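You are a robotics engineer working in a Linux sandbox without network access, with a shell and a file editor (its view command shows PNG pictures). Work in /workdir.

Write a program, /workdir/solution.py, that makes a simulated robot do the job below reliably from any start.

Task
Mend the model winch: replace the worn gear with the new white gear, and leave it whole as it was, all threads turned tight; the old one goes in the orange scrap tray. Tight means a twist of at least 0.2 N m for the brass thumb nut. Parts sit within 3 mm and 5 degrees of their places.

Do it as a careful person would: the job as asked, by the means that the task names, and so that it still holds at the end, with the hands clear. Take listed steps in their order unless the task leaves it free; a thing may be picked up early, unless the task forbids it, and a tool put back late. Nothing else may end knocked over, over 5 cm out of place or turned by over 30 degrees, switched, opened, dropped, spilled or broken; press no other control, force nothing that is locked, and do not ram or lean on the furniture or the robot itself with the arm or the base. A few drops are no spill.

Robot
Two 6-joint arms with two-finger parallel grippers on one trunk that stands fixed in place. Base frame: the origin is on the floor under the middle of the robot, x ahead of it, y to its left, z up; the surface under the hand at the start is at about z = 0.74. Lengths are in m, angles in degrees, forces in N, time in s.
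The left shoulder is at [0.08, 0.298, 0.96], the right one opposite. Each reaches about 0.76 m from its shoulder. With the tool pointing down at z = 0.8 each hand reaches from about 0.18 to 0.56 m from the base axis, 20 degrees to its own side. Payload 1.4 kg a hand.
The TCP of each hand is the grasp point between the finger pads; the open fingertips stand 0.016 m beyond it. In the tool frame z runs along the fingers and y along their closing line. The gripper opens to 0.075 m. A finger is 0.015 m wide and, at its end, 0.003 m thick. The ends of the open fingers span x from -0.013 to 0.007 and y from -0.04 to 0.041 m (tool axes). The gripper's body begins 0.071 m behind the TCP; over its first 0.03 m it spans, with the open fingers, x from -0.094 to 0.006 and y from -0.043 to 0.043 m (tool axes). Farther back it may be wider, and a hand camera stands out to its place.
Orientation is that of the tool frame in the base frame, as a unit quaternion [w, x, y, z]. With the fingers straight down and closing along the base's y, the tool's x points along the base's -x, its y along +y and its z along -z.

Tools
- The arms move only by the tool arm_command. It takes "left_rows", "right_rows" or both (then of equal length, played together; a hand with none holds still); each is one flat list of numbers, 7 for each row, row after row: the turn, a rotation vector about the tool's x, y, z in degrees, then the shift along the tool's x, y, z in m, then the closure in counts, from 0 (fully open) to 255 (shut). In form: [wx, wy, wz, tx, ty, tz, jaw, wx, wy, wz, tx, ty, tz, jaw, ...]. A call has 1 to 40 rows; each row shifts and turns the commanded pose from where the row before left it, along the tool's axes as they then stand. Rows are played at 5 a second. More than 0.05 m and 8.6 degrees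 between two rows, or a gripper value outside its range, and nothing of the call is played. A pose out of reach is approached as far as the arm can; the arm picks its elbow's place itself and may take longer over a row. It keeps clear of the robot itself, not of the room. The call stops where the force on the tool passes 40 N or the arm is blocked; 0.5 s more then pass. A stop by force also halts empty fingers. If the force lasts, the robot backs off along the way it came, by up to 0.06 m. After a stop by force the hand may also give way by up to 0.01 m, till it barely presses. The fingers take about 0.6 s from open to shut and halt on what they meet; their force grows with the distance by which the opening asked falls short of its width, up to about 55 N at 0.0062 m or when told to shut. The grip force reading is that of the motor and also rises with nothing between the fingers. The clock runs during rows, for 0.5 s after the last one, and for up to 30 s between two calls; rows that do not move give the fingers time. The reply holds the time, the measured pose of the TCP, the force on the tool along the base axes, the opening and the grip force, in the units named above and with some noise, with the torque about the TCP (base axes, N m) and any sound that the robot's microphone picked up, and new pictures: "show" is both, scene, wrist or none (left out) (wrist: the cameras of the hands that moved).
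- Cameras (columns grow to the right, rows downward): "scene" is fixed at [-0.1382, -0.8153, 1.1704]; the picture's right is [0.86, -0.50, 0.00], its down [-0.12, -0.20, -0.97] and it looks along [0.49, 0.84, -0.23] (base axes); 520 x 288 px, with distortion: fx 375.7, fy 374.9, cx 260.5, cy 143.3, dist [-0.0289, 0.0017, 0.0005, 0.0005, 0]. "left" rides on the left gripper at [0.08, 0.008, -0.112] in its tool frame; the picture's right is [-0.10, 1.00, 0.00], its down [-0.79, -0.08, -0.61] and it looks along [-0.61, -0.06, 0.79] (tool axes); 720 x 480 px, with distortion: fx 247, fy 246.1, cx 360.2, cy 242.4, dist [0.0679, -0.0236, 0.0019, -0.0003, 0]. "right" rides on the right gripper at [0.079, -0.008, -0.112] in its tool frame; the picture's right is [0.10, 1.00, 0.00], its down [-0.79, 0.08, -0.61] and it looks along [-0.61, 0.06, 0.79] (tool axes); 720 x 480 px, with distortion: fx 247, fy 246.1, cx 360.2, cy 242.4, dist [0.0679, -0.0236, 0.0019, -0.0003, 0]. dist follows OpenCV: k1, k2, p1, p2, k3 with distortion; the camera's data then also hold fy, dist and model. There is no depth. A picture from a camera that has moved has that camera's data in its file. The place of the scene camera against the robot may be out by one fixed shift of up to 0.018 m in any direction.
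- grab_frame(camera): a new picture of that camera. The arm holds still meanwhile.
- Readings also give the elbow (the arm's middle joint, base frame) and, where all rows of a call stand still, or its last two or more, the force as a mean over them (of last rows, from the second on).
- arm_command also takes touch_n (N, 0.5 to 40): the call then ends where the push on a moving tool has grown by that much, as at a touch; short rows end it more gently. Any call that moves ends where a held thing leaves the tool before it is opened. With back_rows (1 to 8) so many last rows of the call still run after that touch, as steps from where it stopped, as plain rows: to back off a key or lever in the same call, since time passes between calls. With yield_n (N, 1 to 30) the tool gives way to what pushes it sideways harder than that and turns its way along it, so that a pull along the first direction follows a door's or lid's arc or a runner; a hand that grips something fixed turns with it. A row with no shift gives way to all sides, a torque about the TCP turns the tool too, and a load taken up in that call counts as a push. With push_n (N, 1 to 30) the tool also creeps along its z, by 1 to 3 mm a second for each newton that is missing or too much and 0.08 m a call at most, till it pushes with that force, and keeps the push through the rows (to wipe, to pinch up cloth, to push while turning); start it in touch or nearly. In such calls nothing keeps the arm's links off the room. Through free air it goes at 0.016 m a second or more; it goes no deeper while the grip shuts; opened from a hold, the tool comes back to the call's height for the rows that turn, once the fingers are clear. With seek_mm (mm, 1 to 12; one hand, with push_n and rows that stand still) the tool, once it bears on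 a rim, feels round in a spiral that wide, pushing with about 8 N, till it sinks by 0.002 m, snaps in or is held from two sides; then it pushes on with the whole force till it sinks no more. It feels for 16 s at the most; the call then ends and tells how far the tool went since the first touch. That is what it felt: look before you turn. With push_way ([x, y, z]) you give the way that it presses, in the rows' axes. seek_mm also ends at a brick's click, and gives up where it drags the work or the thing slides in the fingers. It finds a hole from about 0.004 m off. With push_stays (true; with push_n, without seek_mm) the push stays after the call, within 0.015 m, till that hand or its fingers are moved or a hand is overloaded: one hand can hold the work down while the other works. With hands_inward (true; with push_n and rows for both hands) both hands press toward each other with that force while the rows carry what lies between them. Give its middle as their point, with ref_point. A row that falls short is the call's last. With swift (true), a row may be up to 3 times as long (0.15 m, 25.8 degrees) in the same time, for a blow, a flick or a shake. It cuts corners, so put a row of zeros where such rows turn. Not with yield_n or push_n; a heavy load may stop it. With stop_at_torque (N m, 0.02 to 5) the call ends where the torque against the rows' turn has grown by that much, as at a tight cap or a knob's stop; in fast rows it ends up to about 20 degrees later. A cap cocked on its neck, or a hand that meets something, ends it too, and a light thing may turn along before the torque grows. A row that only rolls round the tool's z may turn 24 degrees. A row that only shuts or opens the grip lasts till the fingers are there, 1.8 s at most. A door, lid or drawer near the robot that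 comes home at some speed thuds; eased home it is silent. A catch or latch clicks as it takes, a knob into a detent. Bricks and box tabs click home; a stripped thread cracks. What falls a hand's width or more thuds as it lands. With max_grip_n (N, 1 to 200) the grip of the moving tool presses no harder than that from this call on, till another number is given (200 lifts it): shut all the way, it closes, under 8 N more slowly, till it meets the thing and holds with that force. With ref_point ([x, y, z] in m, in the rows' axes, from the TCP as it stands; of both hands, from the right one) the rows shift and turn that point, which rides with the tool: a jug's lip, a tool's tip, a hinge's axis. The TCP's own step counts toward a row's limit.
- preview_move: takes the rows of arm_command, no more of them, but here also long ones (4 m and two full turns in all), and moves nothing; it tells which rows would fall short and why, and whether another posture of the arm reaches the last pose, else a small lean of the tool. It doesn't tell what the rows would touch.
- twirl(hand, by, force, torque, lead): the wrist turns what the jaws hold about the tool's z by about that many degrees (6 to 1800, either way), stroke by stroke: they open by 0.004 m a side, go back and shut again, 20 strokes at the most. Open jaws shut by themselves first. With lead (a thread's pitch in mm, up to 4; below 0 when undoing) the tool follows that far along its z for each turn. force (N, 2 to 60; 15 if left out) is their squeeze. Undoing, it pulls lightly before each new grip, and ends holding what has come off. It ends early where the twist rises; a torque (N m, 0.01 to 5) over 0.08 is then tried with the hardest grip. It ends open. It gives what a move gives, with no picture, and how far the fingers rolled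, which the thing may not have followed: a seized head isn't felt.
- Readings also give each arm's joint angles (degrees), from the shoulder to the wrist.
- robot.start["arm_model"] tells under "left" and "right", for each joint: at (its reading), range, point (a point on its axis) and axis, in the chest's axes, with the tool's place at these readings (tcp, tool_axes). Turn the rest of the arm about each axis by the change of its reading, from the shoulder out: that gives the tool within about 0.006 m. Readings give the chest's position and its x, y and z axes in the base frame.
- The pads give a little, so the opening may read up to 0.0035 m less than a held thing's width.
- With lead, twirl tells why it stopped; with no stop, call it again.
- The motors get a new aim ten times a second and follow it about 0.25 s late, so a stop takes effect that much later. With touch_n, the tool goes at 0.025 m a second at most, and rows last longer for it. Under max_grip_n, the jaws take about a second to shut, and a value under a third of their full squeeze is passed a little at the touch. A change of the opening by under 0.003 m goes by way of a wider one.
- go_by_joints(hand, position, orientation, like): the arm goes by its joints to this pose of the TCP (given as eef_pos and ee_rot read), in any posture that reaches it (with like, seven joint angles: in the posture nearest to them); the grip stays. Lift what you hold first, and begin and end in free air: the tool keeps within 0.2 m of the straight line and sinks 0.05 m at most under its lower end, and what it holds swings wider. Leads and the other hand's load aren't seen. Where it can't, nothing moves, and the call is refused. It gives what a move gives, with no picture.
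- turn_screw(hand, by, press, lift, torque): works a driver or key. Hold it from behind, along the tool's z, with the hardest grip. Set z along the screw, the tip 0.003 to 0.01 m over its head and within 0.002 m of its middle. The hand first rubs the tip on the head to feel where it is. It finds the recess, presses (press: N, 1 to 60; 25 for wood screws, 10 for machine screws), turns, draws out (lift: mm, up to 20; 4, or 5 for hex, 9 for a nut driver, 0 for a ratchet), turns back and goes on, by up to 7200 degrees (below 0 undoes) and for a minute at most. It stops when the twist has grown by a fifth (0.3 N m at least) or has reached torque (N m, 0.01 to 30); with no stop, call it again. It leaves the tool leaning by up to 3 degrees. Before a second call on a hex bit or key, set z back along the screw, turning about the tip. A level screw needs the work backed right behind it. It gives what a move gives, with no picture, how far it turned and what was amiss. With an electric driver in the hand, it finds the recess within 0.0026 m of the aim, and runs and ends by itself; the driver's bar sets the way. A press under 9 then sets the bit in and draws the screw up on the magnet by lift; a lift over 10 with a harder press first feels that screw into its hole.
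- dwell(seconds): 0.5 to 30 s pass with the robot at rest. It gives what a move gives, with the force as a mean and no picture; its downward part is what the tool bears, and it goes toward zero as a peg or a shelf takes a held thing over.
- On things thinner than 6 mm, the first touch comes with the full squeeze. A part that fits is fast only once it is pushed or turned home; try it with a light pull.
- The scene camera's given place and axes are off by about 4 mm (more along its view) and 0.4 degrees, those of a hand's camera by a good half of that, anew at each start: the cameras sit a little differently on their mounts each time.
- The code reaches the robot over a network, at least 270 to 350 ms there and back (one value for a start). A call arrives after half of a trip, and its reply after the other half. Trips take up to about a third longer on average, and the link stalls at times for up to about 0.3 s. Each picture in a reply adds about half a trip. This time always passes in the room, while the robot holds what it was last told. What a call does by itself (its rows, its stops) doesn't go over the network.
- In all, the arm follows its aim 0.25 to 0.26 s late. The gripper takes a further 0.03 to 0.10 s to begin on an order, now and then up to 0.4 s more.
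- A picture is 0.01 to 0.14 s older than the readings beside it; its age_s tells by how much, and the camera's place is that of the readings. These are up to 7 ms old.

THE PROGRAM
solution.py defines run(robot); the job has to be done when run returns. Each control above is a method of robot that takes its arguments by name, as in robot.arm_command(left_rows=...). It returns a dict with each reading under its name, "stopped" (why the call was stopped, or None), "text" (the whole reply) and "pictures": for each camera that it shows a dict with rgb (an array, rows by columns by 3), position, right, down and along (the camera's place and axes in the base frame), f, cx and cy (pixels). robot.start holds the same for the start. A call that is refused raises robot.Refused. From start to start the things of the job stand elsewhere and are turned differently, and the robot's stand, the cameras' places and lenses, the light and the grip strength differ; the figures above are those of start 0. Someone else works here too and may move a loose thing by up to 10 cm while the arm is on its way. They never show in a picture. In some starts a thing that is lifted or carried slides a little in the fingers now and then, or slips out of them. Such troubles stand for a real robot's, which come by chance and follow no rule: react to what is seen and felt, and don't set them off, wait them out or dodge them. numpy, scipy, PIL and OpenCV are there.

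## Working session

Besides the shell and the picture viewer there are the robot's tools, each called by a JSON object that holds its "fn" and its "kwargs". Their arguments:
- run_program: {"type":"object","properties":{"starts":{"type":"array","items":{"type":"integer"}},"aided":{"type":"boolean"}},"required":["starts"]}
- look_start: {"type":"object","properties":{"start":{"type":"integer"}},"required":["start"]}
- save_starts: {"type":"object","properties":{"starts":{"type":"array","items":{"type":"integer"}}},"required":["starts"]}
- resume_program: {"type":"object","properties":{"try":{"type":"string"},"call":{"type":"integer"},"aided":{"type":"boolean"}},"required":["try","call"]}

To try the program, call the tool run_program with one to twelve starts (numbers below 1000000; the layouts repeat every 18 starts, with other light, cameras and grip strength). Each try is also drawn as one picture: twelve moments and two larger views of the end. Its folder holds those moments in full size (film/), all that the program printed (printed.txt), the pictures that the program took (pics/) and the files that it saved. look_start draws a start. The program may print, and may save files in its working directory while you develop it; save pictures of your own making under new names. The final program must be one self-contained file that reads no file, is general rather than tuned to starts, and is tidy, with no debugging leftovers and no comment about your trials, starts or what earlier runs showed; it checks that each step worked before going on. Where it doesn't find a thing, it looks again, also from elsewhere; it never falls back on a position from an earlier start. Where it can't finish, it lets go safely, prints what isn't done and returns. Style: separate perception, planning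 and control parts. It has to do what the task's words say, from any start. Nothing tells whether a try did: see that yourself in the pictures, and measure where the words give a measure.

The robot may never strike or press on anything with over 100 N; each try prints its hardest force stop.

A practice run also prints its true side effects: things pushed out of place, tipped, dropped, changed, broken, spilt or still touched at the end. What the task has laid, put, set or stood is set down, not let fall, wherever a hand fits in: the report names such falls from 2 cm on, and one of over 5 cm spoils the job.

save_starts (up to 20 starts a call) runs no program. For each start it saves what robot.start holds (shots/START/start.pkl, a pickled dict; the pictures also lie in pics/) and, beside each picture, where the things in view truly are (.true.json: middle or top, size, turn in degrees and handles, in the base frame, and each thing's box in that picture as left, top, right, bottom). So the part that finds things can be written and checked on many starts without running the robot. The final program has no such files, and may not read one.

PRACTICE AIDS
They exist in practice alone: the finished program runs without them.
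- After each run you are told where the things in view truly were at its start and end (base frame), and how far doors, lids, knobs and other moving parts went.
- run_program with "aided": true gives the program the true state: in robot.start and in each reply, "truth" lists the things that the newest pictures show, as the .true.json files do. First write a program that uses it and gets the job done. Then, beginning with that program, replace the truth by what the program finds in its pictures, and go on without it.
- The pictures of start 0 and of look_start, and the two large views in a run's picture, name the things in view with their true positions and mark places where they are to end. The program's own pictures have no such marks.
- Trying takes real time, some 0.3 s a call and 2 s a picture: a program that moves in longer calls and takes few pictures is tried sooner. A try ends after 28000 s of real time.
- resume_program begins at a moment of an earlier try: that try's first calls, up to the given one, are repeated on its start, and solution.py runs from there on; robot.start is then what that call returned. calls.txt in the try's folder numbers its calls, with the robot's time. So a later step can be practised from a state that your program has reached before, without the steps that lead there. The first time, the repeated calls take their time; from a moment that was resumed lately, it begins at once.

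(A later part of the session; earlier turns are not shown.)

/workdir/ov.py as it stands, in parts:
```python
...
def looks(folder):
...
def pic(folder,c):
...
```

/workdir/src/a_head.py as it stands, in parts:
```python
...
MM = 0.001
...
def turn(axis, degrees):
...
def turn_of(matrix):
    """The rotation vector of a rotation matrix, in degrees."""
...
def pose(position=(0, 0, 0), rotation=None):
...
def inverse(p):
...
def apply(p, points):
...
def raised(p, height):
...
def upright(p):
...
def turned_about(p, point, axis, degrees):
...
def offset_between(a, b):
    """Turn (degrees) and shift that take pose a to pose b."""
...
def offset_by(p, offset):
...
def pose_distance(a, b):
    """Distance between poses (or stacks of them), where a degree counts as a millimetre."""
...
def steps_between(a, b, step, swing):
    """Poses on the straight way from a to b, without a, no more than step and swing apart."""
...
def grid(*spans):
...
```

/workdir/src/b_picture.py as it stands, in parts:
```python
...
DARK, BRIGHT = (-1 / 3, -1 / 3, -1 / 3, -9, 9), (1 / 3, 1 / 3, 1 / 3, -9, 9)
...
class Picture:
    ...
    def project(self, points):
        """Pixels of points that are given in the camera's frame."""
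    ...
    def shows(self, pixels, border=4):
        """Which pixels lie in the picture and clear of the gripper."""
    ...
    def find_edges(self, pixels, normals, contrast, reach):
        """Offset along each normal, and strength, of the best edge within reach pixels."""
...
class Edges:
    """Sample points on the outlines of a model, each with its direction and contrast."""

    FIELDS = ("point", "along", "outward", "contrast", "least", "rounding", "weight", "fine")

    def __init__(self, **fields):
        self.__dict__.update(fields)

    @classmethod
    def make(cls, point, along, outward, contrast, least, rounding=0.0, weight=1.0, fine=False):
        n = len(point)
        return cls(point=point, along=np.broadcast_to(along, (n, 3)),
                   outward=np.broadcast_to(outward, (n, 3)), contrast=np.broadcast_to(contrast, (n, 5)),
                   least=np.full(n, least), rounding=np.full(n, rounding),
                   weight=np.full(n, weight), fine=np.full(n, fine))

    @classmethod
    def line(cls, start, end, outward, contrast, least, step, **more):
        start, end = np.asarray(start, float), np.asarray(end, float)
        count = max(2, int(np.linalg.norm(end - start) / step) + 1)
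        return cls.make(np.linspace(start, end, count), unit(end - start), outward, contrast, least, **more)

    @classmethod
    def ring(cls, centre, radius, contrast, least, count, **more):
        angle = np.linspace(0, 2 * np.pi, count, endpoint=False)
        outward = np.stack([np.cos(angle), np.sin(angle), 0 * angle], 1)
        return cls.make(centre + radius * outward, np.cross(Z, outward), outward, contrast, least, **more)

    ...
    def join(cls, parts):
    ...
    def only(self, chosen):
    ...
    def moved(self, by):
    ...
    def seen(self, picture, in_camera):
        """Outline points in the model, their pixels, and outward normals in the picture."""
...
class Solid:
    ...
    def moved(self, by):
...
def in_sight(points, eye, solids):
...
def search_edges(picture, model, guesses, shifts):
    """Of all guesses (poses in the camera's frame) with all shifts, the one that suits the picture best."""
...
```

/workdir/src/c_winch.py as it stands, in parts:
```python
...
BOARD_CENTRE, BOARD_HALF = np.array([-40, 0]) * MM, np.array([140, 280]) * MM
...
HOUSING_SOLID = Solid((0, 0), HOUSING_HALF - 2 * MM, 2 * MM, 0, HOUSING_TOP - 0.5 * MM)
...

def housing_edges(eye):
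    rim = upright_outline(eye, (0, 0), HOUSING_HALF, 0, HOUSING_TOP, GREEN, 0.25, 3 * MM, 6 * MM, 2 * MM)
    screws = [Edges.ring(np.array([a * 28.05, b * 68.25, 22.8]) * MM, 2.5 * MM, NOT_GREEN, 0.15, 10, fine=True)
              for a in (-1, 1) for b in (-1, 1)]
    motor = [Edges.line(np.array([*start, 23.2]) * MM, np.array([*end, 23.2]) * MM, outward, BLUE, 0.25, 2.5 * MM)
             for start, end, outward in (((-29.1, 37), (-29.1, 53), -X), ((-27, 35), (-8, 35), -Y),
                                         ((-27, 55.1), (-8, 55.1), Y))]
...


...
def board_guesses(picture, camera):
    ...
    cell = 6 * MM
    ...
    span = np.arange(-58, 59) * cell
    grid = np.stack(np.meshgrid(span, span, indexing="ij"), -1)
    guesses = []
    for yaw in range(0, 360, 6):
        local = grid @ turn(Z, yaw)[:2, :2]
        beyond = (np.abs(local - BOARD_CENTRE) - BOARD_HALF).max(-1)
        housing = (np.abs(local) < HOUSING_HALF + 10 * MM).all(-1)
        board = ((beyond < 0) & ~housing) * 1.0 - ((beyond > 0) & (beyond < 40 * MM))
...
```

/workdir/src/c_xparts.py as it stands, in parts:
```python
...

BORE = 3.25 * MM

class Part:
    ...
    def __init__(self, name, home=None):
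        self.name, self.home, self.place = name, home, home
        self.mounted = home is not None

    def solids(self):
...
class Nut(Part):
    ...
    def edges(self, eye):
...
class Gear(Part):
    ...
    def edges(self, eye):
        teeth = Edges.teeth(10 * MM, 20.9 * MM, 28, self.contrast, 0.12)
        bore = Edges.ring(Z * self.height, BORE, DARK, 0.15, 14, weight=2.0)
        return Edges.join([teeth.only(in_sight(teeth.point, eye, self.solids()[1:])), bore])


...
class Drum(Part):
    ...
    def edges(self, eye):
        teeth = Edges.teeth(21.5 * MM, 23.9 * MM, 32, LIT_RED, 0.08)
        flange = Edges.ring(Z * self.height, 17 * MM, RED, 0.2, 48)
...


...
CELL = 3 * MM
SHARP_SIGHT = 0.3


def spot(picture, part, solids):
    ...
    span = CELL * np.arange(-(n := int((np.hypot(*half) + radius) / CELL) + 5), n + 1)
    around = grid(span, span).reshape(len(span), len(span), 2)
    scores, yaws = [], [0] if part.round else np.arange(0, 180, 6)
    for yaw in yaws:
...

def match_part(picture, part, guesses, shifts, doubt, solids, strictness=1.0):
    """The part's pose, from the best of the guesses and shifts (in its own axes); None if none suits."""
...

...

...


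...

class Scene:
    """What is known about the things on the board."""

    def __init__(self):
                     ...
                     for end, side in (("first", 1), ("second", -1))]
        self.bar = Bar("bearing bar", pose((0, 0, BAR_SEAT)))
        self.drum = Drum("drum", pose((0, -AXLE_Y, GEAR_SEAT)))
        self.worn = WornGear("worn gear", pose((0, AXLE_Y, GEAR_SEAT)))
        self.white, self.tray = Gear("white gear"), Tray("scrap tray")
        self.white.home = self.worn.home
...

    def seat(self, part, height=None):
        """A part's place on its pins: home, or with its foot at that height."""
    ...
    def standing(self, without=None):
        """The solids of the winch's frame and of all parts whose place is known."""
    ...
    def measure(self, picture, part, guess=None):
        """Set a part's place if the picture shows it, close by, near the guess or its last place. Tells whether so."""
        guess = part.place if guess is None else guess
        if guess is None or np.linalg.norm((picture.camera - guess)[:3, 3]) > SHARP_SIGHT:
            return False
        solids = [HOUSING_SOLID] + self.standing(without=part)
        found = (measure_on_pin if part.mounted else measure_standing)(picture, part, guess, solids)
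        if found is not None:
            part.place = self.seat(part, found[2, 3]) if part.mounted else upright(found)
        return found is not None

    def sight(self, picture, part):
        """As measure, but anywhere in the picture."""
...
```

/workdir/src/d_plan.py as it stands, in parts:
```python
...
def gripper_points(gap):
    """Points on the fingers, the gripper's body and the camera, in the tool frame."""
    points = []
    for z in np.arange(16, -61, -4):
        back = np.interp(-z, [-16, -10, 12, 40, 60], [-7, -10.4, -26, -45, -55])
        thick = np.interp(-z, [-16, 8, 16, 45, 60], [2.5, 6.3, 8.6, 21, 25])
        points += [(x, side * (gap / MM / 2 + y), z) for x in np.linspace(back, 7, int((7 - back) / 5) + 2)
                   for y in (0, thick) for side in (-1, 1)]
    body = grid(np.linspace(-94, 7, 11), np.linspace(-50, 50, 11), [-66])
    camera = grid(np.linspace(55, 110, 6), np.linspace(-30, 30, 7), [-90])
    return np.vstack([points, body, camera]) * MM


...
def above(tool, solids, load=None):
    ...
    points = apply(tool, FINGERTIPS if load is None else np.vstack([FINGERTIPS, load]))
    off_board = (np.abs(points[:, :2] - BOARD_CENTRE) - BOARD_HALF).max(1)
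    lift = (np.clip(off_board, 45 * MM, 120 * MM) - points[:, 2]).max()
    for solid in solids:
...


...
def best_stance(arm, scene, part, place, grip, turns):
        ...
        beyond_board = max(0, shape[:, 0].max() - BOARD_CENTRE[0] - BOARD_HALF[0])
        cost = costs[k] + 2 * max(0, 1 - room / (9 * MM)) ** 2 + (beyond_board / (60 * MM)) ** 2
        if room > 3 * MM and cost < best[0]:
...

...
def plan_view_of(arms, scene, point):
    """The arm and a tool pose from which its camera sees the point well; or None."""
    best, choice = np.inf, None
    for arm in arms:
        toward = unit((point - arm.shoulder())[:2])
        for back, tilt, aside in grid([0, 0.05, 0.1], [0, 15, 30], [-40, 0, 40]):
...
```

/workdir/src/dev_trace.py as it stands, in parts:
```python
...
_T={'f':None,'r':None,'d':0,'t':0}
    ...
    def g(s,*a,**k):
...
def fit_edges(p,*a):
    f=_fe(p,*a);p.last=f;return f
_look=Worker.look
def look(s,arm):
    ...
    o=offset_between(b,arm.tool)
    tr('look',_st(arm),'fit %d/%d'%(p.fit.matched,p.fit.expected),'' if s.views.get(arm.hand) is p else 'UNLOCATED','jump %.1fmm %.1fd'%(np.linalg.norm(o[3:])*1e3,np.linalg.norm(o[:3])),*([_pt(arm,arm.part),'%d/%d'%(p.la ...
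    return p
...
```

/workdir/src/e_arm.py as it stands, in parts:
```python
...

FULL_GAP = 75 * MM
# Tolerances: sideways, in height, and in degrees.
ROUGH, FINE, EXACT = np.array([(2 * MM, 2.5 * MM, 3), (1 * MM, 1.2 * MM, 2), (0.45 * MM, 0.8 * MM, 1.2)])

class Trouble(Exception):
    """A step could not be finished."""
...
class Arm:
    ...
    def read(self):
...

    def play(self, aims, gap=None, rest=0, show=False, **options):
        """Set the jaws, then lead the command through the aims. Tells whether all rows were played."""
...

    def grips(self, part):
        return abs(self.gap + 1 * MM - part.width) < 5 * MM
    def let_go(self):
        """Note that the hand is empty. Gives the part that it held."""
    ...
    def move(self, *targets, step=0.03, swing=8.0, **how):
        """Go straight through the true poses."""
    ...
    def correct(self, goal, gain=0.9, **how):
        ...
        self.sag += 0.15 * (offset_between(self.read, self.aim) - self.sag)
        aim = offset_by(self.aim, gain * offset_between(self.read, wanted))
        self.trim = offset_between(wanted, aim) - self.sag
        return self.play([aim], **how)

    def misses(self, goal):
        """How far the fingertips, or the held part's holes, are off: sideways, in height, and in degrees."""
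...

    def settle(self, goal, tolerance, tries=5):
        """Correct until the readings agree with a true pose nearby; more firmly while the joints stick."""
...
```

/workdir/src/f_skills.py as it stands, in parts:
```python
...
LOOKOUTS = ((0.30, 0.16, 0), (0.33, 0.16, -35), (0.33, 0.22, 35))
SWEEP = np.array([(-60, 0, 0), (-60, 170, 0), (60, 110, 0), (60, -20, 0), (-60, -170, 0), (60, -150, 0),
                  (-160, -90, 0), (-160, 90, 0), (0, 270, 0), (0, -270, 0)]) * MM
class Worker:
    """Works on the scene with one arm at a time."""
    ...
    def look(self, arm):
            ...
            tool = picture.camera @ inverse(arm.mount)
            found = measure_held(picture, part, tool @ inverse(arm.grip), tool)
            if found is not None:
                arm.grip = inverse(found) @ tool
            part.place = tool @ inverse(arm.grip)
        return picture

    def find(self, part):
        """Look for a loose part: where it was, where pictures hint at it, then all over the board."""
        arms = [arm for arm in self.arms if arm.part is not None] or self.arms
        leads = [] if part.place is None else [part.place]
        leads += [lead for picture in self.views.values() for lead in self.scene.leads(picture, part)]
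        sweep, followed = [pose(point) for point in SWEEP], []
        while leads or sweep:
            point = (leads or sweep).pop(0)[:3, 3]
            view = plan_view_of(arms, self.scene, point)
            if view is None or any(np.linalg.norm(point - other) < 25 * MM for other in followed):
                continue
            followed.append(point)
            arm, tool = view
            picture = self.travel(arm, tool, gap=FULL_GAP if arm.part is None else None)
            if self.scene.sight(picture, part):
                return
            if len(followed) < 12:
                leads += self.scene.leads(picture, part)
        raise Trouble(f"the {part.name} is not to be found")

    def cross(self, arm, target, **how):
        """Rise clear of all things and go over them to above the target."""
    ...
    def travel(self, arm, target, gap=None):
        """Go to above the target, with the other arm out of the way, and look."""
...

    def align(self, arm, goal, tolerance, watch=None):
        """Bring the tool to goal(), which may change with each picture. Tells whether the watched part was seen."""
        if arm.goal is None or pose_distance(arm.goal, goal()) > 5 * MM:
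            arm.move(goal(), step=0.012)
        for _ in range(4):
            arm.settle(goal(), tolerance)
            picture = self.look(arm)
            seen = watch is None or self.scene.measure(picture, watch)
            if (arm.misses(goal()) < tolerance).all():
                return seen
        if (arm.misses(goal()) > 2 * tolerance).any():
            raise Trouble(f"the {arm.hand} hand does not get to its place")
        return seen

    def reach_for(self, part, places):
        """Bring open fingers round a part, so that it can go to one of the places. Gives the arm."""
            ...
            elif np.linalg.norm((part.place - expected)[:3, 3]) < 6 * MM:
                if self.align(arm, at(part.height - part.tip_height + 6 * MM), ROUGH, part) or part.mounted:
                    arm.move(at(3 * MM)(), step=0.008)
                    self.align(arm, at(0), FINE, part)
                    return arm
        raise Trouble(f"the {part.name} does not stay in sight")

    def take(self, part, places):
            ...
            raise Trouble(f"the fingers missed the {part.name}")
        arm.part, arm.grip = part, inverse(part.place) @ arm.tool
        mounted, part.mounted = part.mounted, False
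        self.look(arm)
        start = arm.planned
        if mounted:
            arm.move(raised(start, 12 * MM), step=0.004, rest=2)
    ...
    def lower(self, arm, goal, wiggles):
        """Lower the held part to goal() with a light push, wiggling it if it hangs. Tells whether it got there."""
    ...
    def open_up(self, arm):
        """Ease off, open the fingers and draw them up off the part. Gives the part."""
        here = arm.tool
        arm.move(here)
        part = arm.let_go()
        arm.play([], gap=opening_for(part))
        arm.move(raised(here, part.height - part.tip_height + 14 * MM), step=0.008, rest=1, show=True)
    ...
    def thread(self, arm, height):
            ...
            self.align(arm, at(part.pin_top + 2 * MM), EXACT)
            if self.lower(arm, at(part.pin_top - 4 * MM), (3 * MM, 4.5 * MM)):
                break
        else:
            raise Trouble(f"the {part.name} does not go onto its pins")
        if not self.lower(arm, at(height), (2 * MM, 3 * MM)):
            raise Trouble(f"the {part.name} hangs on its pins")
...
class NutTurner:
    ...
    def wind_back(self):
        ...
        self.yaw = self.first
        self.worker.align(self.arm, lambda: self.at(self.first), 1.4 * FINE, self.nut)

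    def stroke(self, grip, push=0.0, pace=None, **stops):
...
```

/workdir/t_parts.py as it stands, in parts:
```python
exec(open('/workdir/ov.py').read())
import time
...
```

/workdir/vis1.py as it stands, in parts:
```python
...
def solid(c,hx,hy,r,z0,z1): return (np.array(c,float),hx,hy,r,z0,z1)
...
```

View /workdir/v/a.png

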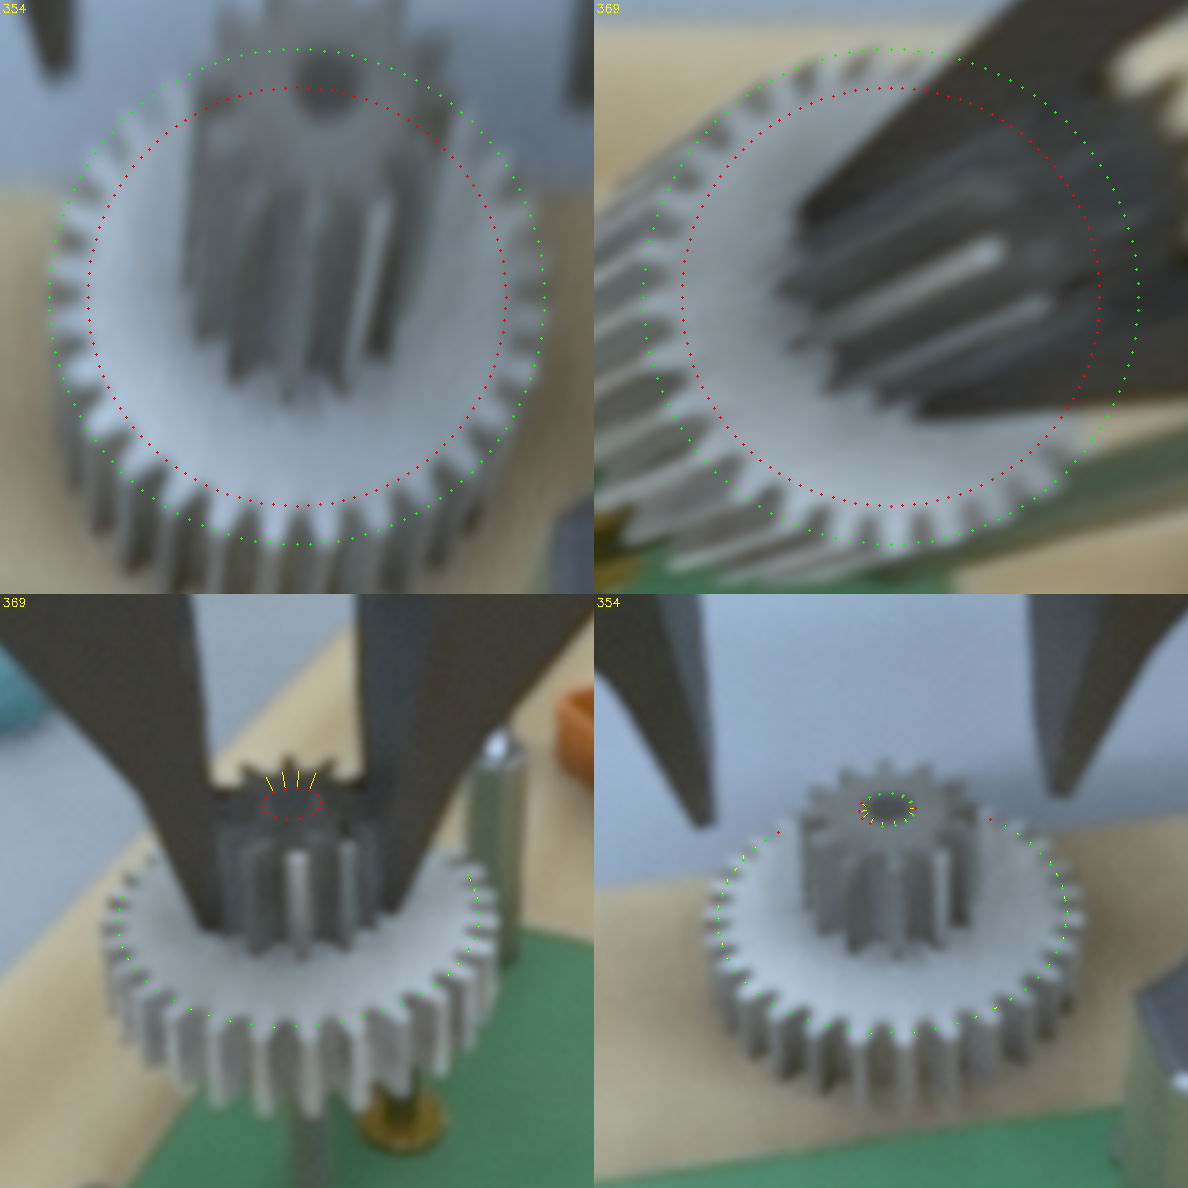

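```bash
cd /workdir && python3 - <<'EOF'
p='src/b_picture.py';s=open(p).read()
old=s[s.index("    @classmethod\n    def teeth"):s.index("    @classmethod\n    def join")]
new='''    @classmethod
    def teeth(cls, height, root, tip, count, contrast, least):
        """The outline of a toothed wheel's upper face: roots, flanks and tips."""
        parts = []
        for phase, radius, slant in ((-0.24, (root + tip) / 2, -73), (0, tip, 0), (0.24, (root + tip) / 2, 73), (0.5, root, 0)):
            angle = (np.arange(count) + phase) * 2 * np.pi / count
            radial = np.stack([np.cos(angle), np.sin(angle), 0 * angle], 1)
            outward = radial @ turn(Z, slant).T
            parts.append(cls.make(radius * radial + height * Z, np.cross(Z, outward), outward, contrast, least))
        return cls.join(parts)

'''
s=s.replace(old,new);open(p,'w').write(s)
p='src/c_xparts.py';s=open(p).read()
s=s.replace("Edges.teeth(10 * MM, 20.9 * MM, 28,","Edges.teeth(10 * MM, 19.3 * MM, 22.5 * MM, 28,").replace("Edges.teeth(21.5 * MM, 23.9 * MM, 32,","Edges.teeth(21.5 * MM, 22.3 * MM, 25.5 * MM, 32,")
s=s.replace("BORE, DARK, 0.15, 14, weight=2.0)","BORE, DARK, 0.15, 10)")
open(p,'w').write(s)
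EOF
cat > t1.py <<'EOF'
exec(open('/workdir/ov.py').read())
F=sys.argv[1]
for n in looks(F):
    p=None
    for name in ('white gear','worn gear','drum'):
        pl,mounted=n[5][name]
        if pl is None or np.linalg.norm((pl-n[2])[:3,3])>.07 or (mounted and n[5]['bearing bar'][1]) or n[0]>368: continue
        p=p or pic(F,n[0]);part=[q for q in p.scene.parts if q.name==name][0]
        sol=[] if p.part is part else p.scene.standing(without=part)
        f=pl if p.part is part else (measure_on_pin if mounted else measure_standing)(p,part,pl,sol)
        if f is None: print(n[0],name,'none');continue
        ic=inverse(p.camera)@f;e=part.edges(inverse(ic)[:3,3]);pts,px,nm=e.seen(p,ic);sh=p.shows(px)
        off,st=p.find_edges(px,nm,e.contrast,2);r=np.hypot(*e.point[:,:2].T)
        sc=np.abs(((p.project(apply(ic,pts+MM*e.outward))-px)*nm).sum(1));out=[]
        for rr in np.unique(r.round(4)):
            k=(abs(r-rr)<1e-4)&sh;g=k&(st>e.least)&(abs(off)<1.5)
            out.append('r%.1f %d/%d %+.2f±%.2f'%(rr*1e3,g.sum(),k.sum(),np.median((off/sc)[g]) if g.any() else 0,np.std((off/sc)[g]) if g.any() else 0))
        print(n[0],name[:5],'held' if p.part is part else 'pin ' if mounted else 'std ',' | '.join(out))
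EOF
python3 t1.py 014_start0
```

```text
262 worn  pin  r3.2 0/10 +0.00±0.00 | r3.3 0/10 +0.00±0.00 | r19.3 5/28 +0.14±0.59 | r20.9 16/56 -0.02±0.58 | r22.5 10/28 +0.07±0.57
262 drum none
282 drum pin  r3.2 10/14 -0.44±0.26 | r3.3 10/14 -0.44±0.26 | r17.0 18/18 +0.15±0.07 | r22.3 12/20 +0.66±0.42 | r23.9 31/43 -0.08±0.20 | r25.5 20/22 -0.00±0.39
289 worn  pin  r3.2 6/10 +0.10±0.10 | r3.3 6/10 +0.10±0.10 | r19.3 22/26 +0.06±0.11 | r20.9 40/56 -0.03±0.22 | r22.5 15/28 -0.01±0.18
289 drum pin  r3.2 5/14 -0.35±0.19 | r3.3 5/14 -0.35±0.19 | r17.0 24/24 +0.08±0.15 | r22.3 12/20 +0.49±0.22 | r23.9 28/42 -0.03±0.19 | r25.5 19/22 +0.21±0.40
294 worn  pin  r3.2 6/10 +0.26±0.13 | r3.3 6/10 +0.26±0.13 | r19.3 22/28 +0.07±0.15 | r20.9 38/56 -0.01±0.18 | r22.5 15/28 -0.03±0.16
294 drum pin  r3.2 3/14 +0.06±0.31 | r3.3 3/14 +0.06±0.31 | r17.0 23/23 +0.11±0.17 | r22.3 13/20 +0.44±0.33 | r23.9 28/41 -0.05±0.29 | r25.5 19/22 +0.02±0.42
299 worn  pin  r3.2 6/10 +0.20±0.12 | r3.3 6/10 +0.20±0.12 | r19.3 22/28 +0.04±0.18 | r20.9 38/56 -0.02±0.18 | r22.5 15/28 -0.04±0.18
299 drum pin  r3.2 5/14 -0.51±0.06 | r3.3 5/14 -0.51±0.06 | r17.0 24/24 +0.10±0.16 | r22.3 12/20 +0.52±0.26 | r23.9 28/41 -0.06±0.24 | r25.5 19/22 +0.01±0.39
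301 worn  pin  r3.2 6/10 +0.27±0.08 | r3.3 6/10 +0.27±0.08 | r19.3 21/26 +0.04±0.13 | r20.9 40/56 -0.03±0.25 | r22.5 15/28 -0.03±0.15
301 drum held r3.2 5/14 -0.71±0.15 | r3.3 5/14 -0.71±0.15 | r17.0 22/22 +0.36±0.37 | r22.3 8/11 +0.39±0.50 | r23.9 7/18 -0.35±0.47 | r25.5 5/9 +0.09±0.44
305 drum held r3.2 7/14 -0.41±0.19 | r3.3 7/14 -0.41±0.19 | r17.0 16/18 +0.04±0.11 | r22.3 3/10 -0.62±0.17 | r23.9 14/19 -0.15±0.36 | r25.5 8/9 -0.21±0.39
307 drum held r3.2 8/14 -0.12±0.21 | r3.3 8/14 -0.12±0.21 | r17.0 21/21 +0.08±0.19 | r22.3 10/10 +0.10±0.07 | r23.9 18/19 -0.02±0.07 | r25.5 10/10 +0.38±0.45
309 drum held r3.2 12/14 -0.48±0.20 | r3.3 12/14 -0.48±0.20 | r17.0 20/21 +0.03±0.23 | r22.3 10/10 +0.09±0.17 | r23.9 18/19 +0.01±0.08 | r25.5 10/10 +0.20±0.27
311 drum held r3.2 10/14 -0.28±0.24 | r3.3 10/14 -0.28±0.24 | r17.0 16/21 -0.00±0.20 | r22.3 10/10 -0.04±0.10 | r23.9 19/19 -0.03±0.11 | r25.5 9/9 +0.07±0.23
313 drum held r3.2 10/14 -0.26±0.22 | r3.3 10/14 -0.26±0.22 | r17.0 14/21 -0.00±0.19 | r22.3 10/10 -0.04±0.09 | r23.9 19/19 -0.05±0.11 | r25.5 9/9 +0.03±0.22
316 drum std  r3.2 14/14 -0.63±0.17 | r3.3 14/14 -0.63±0.17 | r17.0 21/21 +0.10±0.21 | r22.3 11/20 +0.11±0.13 | r23.9 30/43 -0.03±0.26 | r25.5 22/22 -0.24±0.40
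321 worn  pin  r3.2 4/10 +0.34±0.79 | r3.3 4/10 +0.34±0.79 | r19.3 22/22 +0.27±0.21 | r20.9 43/45 +0.07±0.26 | r22.5 15/22 +0.02±0.34
328 worn  pin  r3.2 1/10 -1.10±0.00 | r3.3 1/10 -1.10±0.00 | r19.3 11/13 +0.11±0.24 | r20.9 21/26 +0.05±0.29 | r22.5 8/13 +0.23±0.39
330 worn  held r3.2 1/10 -1.17±0.00 | r3.3 1/10 -1.17±0.00 | r19.3 14/14 +0.30±0.18 | r20.9 29/31 +0.07±0.30 | r22.5 12/16 +0.27±0.38
334 worn  held r3.2 5/10 -0.08±0.15 | r3.3 5/10 -0.08±0.15 | r19.3 14/14 +0.37±0.11 | r20.9 28/31 +0.03±0.30 | r22.5 9/16 +0.37±0.27
336 worn  held r3.2 7/10 -0.19±0.13 | r3.3 7/10 -0.19±0.13 | r19.3 14/14 +0.38±0.14 | r20.9 27/31 +0.03±0.27 | r22.5 5/16 +0.61±0.13
339 worn  held r3.2 10/10 -0.34±0.30 | r3.3 10/10 -0.34±0.30 | r19.3 14/14 +0.34±0.11 | r20.9 29/31 +0.09±0.20 | r22.5 6/16 +0.51±0.14
341 worn  held r3.2 9/10 -0.28±0.38 | r3.3 9/10 -0.28±0.38 | r19.3 14/14 +0.37±0.10 | r20.9 30/31 +0.09±0.25 | r22.5 7/16 +0.46±0.27
344 worn  std  r3.2 10/10 -0.29±0.10 | r3.3 10/10 -0.29±0.10 | r19.3 17/20 +0.22±0.12 | r20.9 32/39 +0.05±0.28 | r22.5 8/21 +0.17±0.24
354 white std  r3.2 10/10 -0.67±0.19 | r3.3 10/10 -0.67±0.19 | r19.3 20/22 +0.24±0.14 | r20.9 42/44 +0.06±0.24 | r22.5 18/23 +0.16±0.19
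358 white std  r3.2 7/10 -0.86±0.52 | r3.3 7/10 -0.86±0.52 | r19.3 9/14 +0.07±0.24 | r20.9 21/25 +0.06±0.29 | r22.5 10/13 +0.31±0.33
360 white held r3.2 3/10 -0.46±0.36 | r3.3 3/10 -0.46±0.36 | r19.3 12/14 +0.52±0.31 | r20.9 31/32 +0.13±0.19 | r22.5 13/17 +0.57±0.25
363 white held r3.2 0/10 +0.00±0.00 | r3.3 0/10 +0.00±0.00 | r19.3 11/14 +0.56±0.28 | r20.9 30/32 +0.11±0.23 | r22.5 7/17 +0.48±0.09
366 white held r3.2 10/10 -0.61±0.47 | r3.3 10/10 -0.61±0.47 | r19.3 14/14 +0.61±0.15 | r20.9 31/32 +0.11±0.19 | r22.5 12/17 +0.59±0.27
```

```bash
cd /workdir && python3 - <<'EOF'
p='src/c_xparts.py';s=open(p).read()
s=s.replace("Edges.teeth(10 * MM, 19.3 * MM, 22.5 * MM, 28,","Edges.teeth(10 * MM, 19.5 * MM, 22.6 * MM, 28,").replace("Edges.teeth(21.5 * MM, 22.3 * MM, 25.5 * MM, 32,","Edges.teeth(21.5 * MM, 22.4 * MM, 25.5 * MM, 32,")
s=s.replace("BORE = 3.25 * MM","BORE = 3 * MM")
old=s[s.index("def match_part("):s.index("class Scene")]
new='''def match_part(picture, part, guesses, shifts, doubt, solids):
    """The part's pose, from the best of the guesses and shifts (in its own axes), and how many edges bear it out."""
    solids = [solid.moved(inverse(guesses[0])) for solid in solids]
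    starts = [inverse(picture.camera) @ guess for guess in guesses]

    def model(eye):
        edges = part.edges(eye)
        return edges.only(in_sight(edges.point, eye, solids))

    fit = fit_edges(picture, model, search_edges(picture, model, starts, shifts), doubt, (2, 2, 2))
    return picture.camera @ fit.in_camera if fit.share > part.least_share and fit.matched >= 15 else None, fit.matched


def measure_standing(picture, part, guess, solids):
    """Match a part that stands upright near the guess, at the height of the guess."""
    guesses = [upright(guess) @ pose(rotation=turn(Z, yaw)) for yaw in part.turns]
    return match_part(picture, part, guesses, grid(NEARBY, NEARBY, [0]), [0.2, 0.2, 2, 2 * MM, 2 * MM, 0.15 * MM], solids)


def measure_on_pin(picture, part, guess, solids):
    """Match a part that may have moved from the guess only along its own axis."""
    guesses = [guess @ pose(rotation=turn(Z, yaw)) for yaw in (part.turns if part.round else [0])]
    return match_part(picture, part, guesses, grid([0], [0], NEARBY), [0.2, 0.2, 2, 0.15 * MM, 0.15 * MM, 2 * MM], solids)


def measure_held(picture, part, guess, tool):
    """The pose of a part in the fingers: the guess, unless it has plainly slid or swung about the pads."""
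    found, matched = measure_on_pin(picture, part, guess, [])
    guesses = [turned_about(guess, apply(tool, Z * 10 * MM), tool[:3, 1], swing) @ pose(rotation=turn(Z, yaw))
               for swing in np.arange(-18, 18.1, 3) for yaw in (part.turns if part.round else [0])]
    shifts = grid(NEARBY[::2], [0], NEARBY[::2]) @ tool[:3, :3].T @ guess[:3, :3]
    other, more = match_part(picture, part, guesses, shifts, [2, 2, 2, 1.5 * MM, 1.5 * MM, 1.5 * MM], [])
    if more > 1.25 * matched + 3:
        found = other
    marks = grid([0], part.pins, [0, part.height])
    return guess if found is None or np.abs(apply(found, marks) - apply(guess, marks)).max() < 0.8 * MM else found


'''
s=s.replace(old,new)
s=s.replace("SHARP_SIGHT = 0.3\n","SHARP_SIGHT = 0.3\nNEARBY = np.linspace(-7.5, 7.5, 21) * MM\n")
s=s.replace('''        guess = part.place if guess is None else guess
        if guess is None or np.linalg.norm((picture.camera - guess)[:3, 3]) > SHARP_SIGHT:
            return False
        solids = [HOUSING_SOLID] + self.standing(without=part)
        found = (measure_on_pin if part.mounted else measure_standing)(picture, part, guess, solids)
        if found is not None:
            part.place = self.seat(part, found[2, 3]) if part.mounted else upright(found)
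        return found is not None
''','''        guess, found = part.place if guess is None else guess, None
        if guess is not None and np.linalg.norm((picture.camera - guess)[:3, 3]) < SHARP_SIGHT:
            solids = [HOUSING_SOLID] + self.standing(without=part)
            found, _ = (measure_on_pin if part.mounted else measure_standing)(picture, part, guess, solids)
        part.seen = found is not None
        if part.seen:
            part.place = self.seat(part, found[2, 3]) if part.mounted else raised(upright(found), (guess - found)[2, 3])
        return part.seen
''')
s=s.replace("        self.mounted = home is not None\n","        self.mounted, self.seen = home is not None, False\n")
open(p,'w').write(s)

p='src/d_plan.py';s=open(p).read()
old=s[s.index("    points = []\n    for z in np.arange(16"):s.index("    camera = grid(")]
new='''    points = []
    for z in np.arange(16, -61, -4):
        back = np.interp(-z, [-16, 50], [-7, -94])
        thick = np.interp(-z, [-16, 8, 16, 45, 60], [2.5, 7, 10, 21, 25])
        points += [(x, side * (gap / MM / 2 + y), z) for x in np.linspace(back, 7, int((7 - back) / 7) + 2)
                   for y in np.linspace(0, thick, int(thick / 8) + 2) for side in (-1, 1)]
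    body = grid(np.linspace(-94, 7, 14), np.linspace(-50, 50, 14), [-62])
'''
s=s.replace(old,new)
s=s.replace("cost = costs[k] + 2 * max(0, 1 - room / (9 * MM)) ** 2","cost = costs[k] + 2 * max(0, 1 - room / (12 * MM)) ** 2")
open(p,'w').write(s)

p='src/e_arm.py';s=open(p).read()
old=s[s.index("    def play(self"):s.index("    def grips(self")]
new='''    def rows_through(self, aims, longest):
        rows, at = [], self.aim
        for aim in aims:
            for step in steps_between(at, aim, longest * 0.045, longest * 8.5):
                local = inverse(at) @ step
                rows.append([*turn_of(local[:3, :3]), *local[:3, 3], self.jaw])
                at = step
        return rows

    def play(self, aims, gap=None, rest=0, show=False, **options):
        """Set the jaws, then lead the command through the aims. Tells whether nothing stopped it."""
        if gap is not None:
            self.jaw = float(np.clip(255 * (1 - gap / FULL_GAP), 0, 255))
        still = [[0, 0, 0, 0, 0, 0, self.jaw]]
        rows = still * (gap is not None) + self.rows_through(aims, 3 if options.get("swift") else 1) + still * rest
        stopped = short = False
        while rows and not stopped:
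            flat, rows = [float(x) for row in rows[:40] for x in row], rows[40:]
            shown = {"show": "wrist"} if show and not rows else {}
            self.reply = self.robot.arm_command(**{self.hand + "_rows": flat}, **shown, **options)
            stopped, short = bool(self.reply["stopped"]), short or "out of reach" in self.reply["text"]
        if stopped or short:
            self.aim, self.goal, self.trim = self.read, None, np.zeros(6)
        elif aims:
            self.aim = aims[-1]
        if self.part is not None and aims:
            if stopped:
                self.play([], gap=0, rest=2)
            if not self.grips(self.part):
                raise Trouble(f"the {self.let_go().name} slipped out of the fingers")
        return not stopped

'''
s=s.replace(old,new)
s=s.replace('''        aim = offset_by(self.aim, gain * offset_between(self.read, wanted))
        self.trim = offset_between(wanted, aim) - self.sag
        return self.play([aim], **how)
''','''        lead = offset_between(wanted, offset_by(self.aim, gain * offset_between(self.read, wanted)))
        lead = np.clip(lead, -MOST_LEAD, MOST_LEAD)
        self.trim = lead - self.sag
        return self.play([offset_by(wanted, lead)], **how)
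''')
s=s.replace("FULL_GAP = 75 * MM\n","FULL_GAP = 75 * MM\nMOST_LEAD = np.array([5, 5, 5, 12 * MM, 12 * MM, 12 * MM])\n")
s=s.replace('''    def settle(self''','''    def near(self, goal, tolerance):
        return (self.misses(goal) < tolerance).all()

    def lean(self, depth, **how):
        """Drop all corrections and aim that far under where the tool is."""
        self.trim = np.zeros(6)
        return self.move(raised(self.tool, -depth), **how)

    def settle(self''')
open(p,'w').write(s)

p='src/f_skills.py';s=open(p).read()
s=s.replace('''            found = measure_held(picture, part, tool @ inverse(arm.grip), tool)
            if found is not None:
                arm.grip = inverse(found) @ tool
            part.place = tool @ inverse(arm.grip)
''','''            part.place = measure_held(picture, part, tool @ inverse(arm.grip), tool)
            arm.grip = inverse(part.place) @ tool
''')
old=s[s.index("    def align(self"):s.index("    def reach_for")]
new='''    def align(self, arm, goal, tolerance, watch=None):
        """Bring the tool to goal(), which may change with each picture. Tells whether it got near enough."""
        if arm.goal is None or pose_distance(arm.goal, goal()) > 5 * MM:
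            arm.move(goal(), step=0.012)
        for _ in range(4):
            arm.settle(goal(), tolerance)
            picture = self.look(arm)
            if watch is not None:
                self.scene.measure(picture, watch)
            if arm.near(goal(), tolerance):
                break
        return arm.near(goal(), 2 * tolerance)

'''
s=s.replace(old,new)
s=s.replace('''                if self.align(arm, at(part.height - part.tip_height + 6 * MM), ROUGH, part) or part.mounted:
                    arm.move(at(3 * MM)(), step=0.008)
                    self.align(arm, at(0), FINE, part)
                    return arm
        raise Trouble(f"the {part.name} does not stay in sight")
''','''                hovering = self.align(arm, at(part.height - part.tip_height + 6 * MM), ROUGH, part)
                if hovering and (part.seen or part.mounted):
                    arm.move(at(2 * MM)(), step=0.008)
                    if self.align(arm, at(0), FINE, part):
                        return arm
        raise Trouble(f"the fingers do not get round the {part.name}")
''')
s=s.replace('''        arm.part, arm.grip = part, inverse(part.place) @ arm.tool
        mounted, part.mounted = part.mounted, False
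        self.look(arm)
        start = arm.planned
''','''        arm.lean(3 * MM, rest=1, show=True)
        self.scene.measure(self.look(arm), part)
        start = arm.tool
        arm.part, arm.grip = part, inverse(part.place) @ start
        mounted, part.mounted = part.mounted, False
''')
s=s.replace('''        here = arm.tool
        arm.move(here)
        part = arm.let_go()
''','''        arm.lean(0)
        here, part = arm.tool, arm.let_go()
''')
s=s.replace('''            if self.lower(arm, at(part.pin_top - 4 * MM), (3 * MM, 4.5 * MM)):
                break
''','''            if self.lower(arm, at(part.pin_top - 4 * MM), (3 * MM, 4.5 * MM)):
                break
            if self.scene.measure(self.look(arm), part, raised(part.place, part.pin_top - part.place[2, 3])):
                arm.grip = inverse(part.place) @ arm.tool
''')
s=s.replace('''        self.worker.align(self.arm, lambda: self.at(self.first), 1.4 * FINE, self.nut)
''','''        if not self.worker.align(self.arm, lambda: self.at(self.first), 1.5 * FINE, self.nut):
            raise Trouble(f"the fingers do not get round the {self.nut.name}")
''')
old=s[s.index("    def find(self"):s.index("    def cross(")]
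new='''    def find(self, part):
        """Look for a loose part: where it was, where pictures hint at it, then all over the board and beside it."""
        arms = [arm for arm in self.arms if arm.part is not None] or self.arms
        points = [(1, point) for point in SWEEP] + ([] if part.place is None else [(-1, part.place[:3, 3])])
        pictures, followed = list(self.views.values()), []
        while points and len(followed) < 20:
            leads = [lead[:3, 3] for picture in pictures for lead in self.scene.leads(picture, part)]
            points = sorted(points + [(2 * (off_board(lead) > 0), lead) for lead in leads], key=lambda entry: entry[0])
            point, pictures = points.pop(0)[1], []
            if all(np.linalg.norm(point - other) > 25 * MM for other in followed):
                followed.append(point)
                arm, tool = plan_view_of(arms, self.scene, point)
                if arm is not None:
                    pictures = [self.travel(arm, tool, gap=FULL_GAP if arm.part is None else None)]
                    if self.scene.sight(pictures[0], part):
                        return
        raise Trouble(f"the {part.name} is not to be found")

'''
s=s.replace(old,new)
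s=s.replace("SWEEP = np.array([(-60, 0, 0), (-60, 170, 0), (60, 110, 0), (60, -20, 0), (-60, -170, 0), (60, -150, 0),","SWEEP = np.array([(65, -30, 0), (65, 110, 0), (-60, 170, 0), (-100, 0, 0), (-60, -170, 0), (65, -150, 0),")
open(p,'w').write(s)

p='src/d_plan.py';s=open(p).read()
s=s.replace('''    off_board = (np.abs(points[:, :2] - BOARD_CENTRE) - BOARD_HALF).max(1)
    lift = (np.clip(off_board, 45''','''    lift = (np.clip(off_board(points), 45''')
s=s.replace('''well; or None."""
    best, choice = np.inf, None
    for arm in arms:
        toward''','''well; or two Nones."""
    best, choice = np.inf, (None, None)
    for arm in arms:
        toward''')
open(p,'w').write(s)
p='src/c_winch.py';s=open(p).read()
s=s.replace('''def housing_edges(''','''def off_board(points):
    """How far points lie beyond the board's edge; below zero on the board."""
    return (np.abs(points[..., :2] - BOARD_CENTRE) - BOARD_HALF).max(-1)


def housing_edges(''')
s=s.replace('''    grid = np.stack(np.meshgrid(span, span, indexing="ij"), -1)
''','''    around = grid(span, span).reshape(len(span), len(span), 2)
''').replace("local = grid @ turn","local = around @ turn").replace("beyond = (np.abs(local - BOARD_CENTRE) - BOARD_HALF).max(-1)\n        housing","beyond = off_board(local)\n        housing")
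open(p,'w').write(s)
p='src/dev_trace.py';s=open(p).read()
s=s.replace("p.last.matched,p.last.expected)] if arm.part","*_T['mp'][-2:],)] if arm.part").replace("'%d/%d'%(*_T","'%s %s'%(*_T")
s=s.replace("_look=Worker.look","_T['mp']=['','']\n_mp=match_part\ndef match_part(p,*a):\n    o=_mp(p,*a);_T['mp']=_T['mp'][-1:]+['%d/%d'%(p.last.matched,p.last.expected)];return o\n_look=Worker.look")
open(p,'w').write(s)
EOF
./mk.sh dev_trace.py && python3 t_plan.py 0 4 13 7 17 | sed -e 's/leads \[[^]]*\]//g'
```

```text
0 [0.48, 0.135] views ['l', 'r'] white [ 77. -55.]  orang [ -45. -169.]  <l t0 230> [first l y20 t0>y10 t0 [-59 129]] <l t8 225> [secon l y-29 t8>y-40 t8 [-123 -119]] [beari l y-89 t0>y-90 t0 [-115    0]] [drum l y-89 t0>y0 t0 [-127  134]] [worn  l y-89 t0>y-139 t0 [ -45 -169]] [white l y-6 t24>y-69 t24 [-1 16]] [drum l y0 t0>y-89 t0 [ -1 -17]] [beari l y-90 t0>y-89 t0 [-1  0]] [first l y9 t0>y20 t0 [-1 62]] [secon l y-40 t8>y-29 t8 [ -1 -62]] 4s
4 [0.53, 0.135] views ['l', 'r'] white [-87. -75.]  orang [  15. -200.]  <l t8 190> [first l y-10 t16>y9 t16 [-35 129]] <l t32 135> [secon l y-20 t24>y-39 t24 [ -67 -143]] [beari l y-90 t24>y-90 t24 [-90 166]] [drum l y-70 t24>y-40 t24 [-134 -138]] [worn  l y-10 t32>y-40 t32 [  15 -188]] [white l y-31 t24>y-70 t24 [ 0 16]] [drum l y-40 t24>y-70 t24 [  0 -16]] [beari l y-90 t24>y-90 t24 [0 0]] [first l y9 t16>y-10 t16 [ 0 62]] [secon l y-40 t24>y-20 t24 [  0 -62]] 5s
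13 [0.43, -0.015] views ['l', 'r'] white [-128.   -6.]  orang [-142. -163.]  <l t0 230> [first l y-29 t8>y9 t8 [-35 129]] <r t0 230> [secon r y30 t0>y0 t0 [ -43 -135]] [beari r y90 t16>y89 t16 [-138  174]] [drum r y80 t8>y10 t8 [ -55 -202]] [worn  r y90 t8>y-4 t8 [-142 -163]] [white r y48 t8>y90 t8 [ 0 17]] [drum r y9 t8>y80 t8 [  0 -16]] [beari r y89 t16>y90 t16 [0 0]] [first l y9 t8>y-29 t8 [ 0 62]] [secon r y0 t0>y30 t0 [  0 -62]] 4s
7 [0.53, 0.185] views ['l', 'r'] white [-102.    4.]  orang [ -89. -182.]  <l t8 225> [first l y-10 t8>y9 t8 [-35 129]] <l t16 170> [secon l y-20 t16>y-39 t16 [-99 -95]] [beari l y89 t0>y89 t0 [-90 166]] [drum l y89 t0>y70 t0 [-15 198]] [worn  l y-90 t8>y-43 t8 [ -89 -182]] [white l y-16 t8>y-90 t8 [ 0 16]] [drum l y70 t0>y89 t0 [  0 -16]] [beari l y89 t0>y89 t0 [0 0]] [first l y9 t8>y-10 t8 [ 0 62]] [secon l y-40 t16>y-20 t16 [  0 -62]] 4s
17 [0.48, -0.015] views ['l', 'r'] white [-135. -227.]  orang [  15. -200.]  <l t8 220> [first l y-129 t0>y9 t0 [-59 129]] <r t8 225> [secon r y30 t8>y-10 t8 [ -67 -127]] [beari r y90 t16>y89 t16 [-115    0]] [drum r y80 t16>y29 t16 [-134 -130]] [worn  r y90 t24>y9 t24 [  15 -200]] [white r y-76 t24>y90 t24 [ 0 16]] [drum r y30 t16>y80 t16 [  0 -17]] [beari r y89 t16>y90 t16 [0 0]] [first l y9 t0>y-129 t0 [ 0 62]] [secon r y-10 t8>y30 t8 [  0 -62]] 4s
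```

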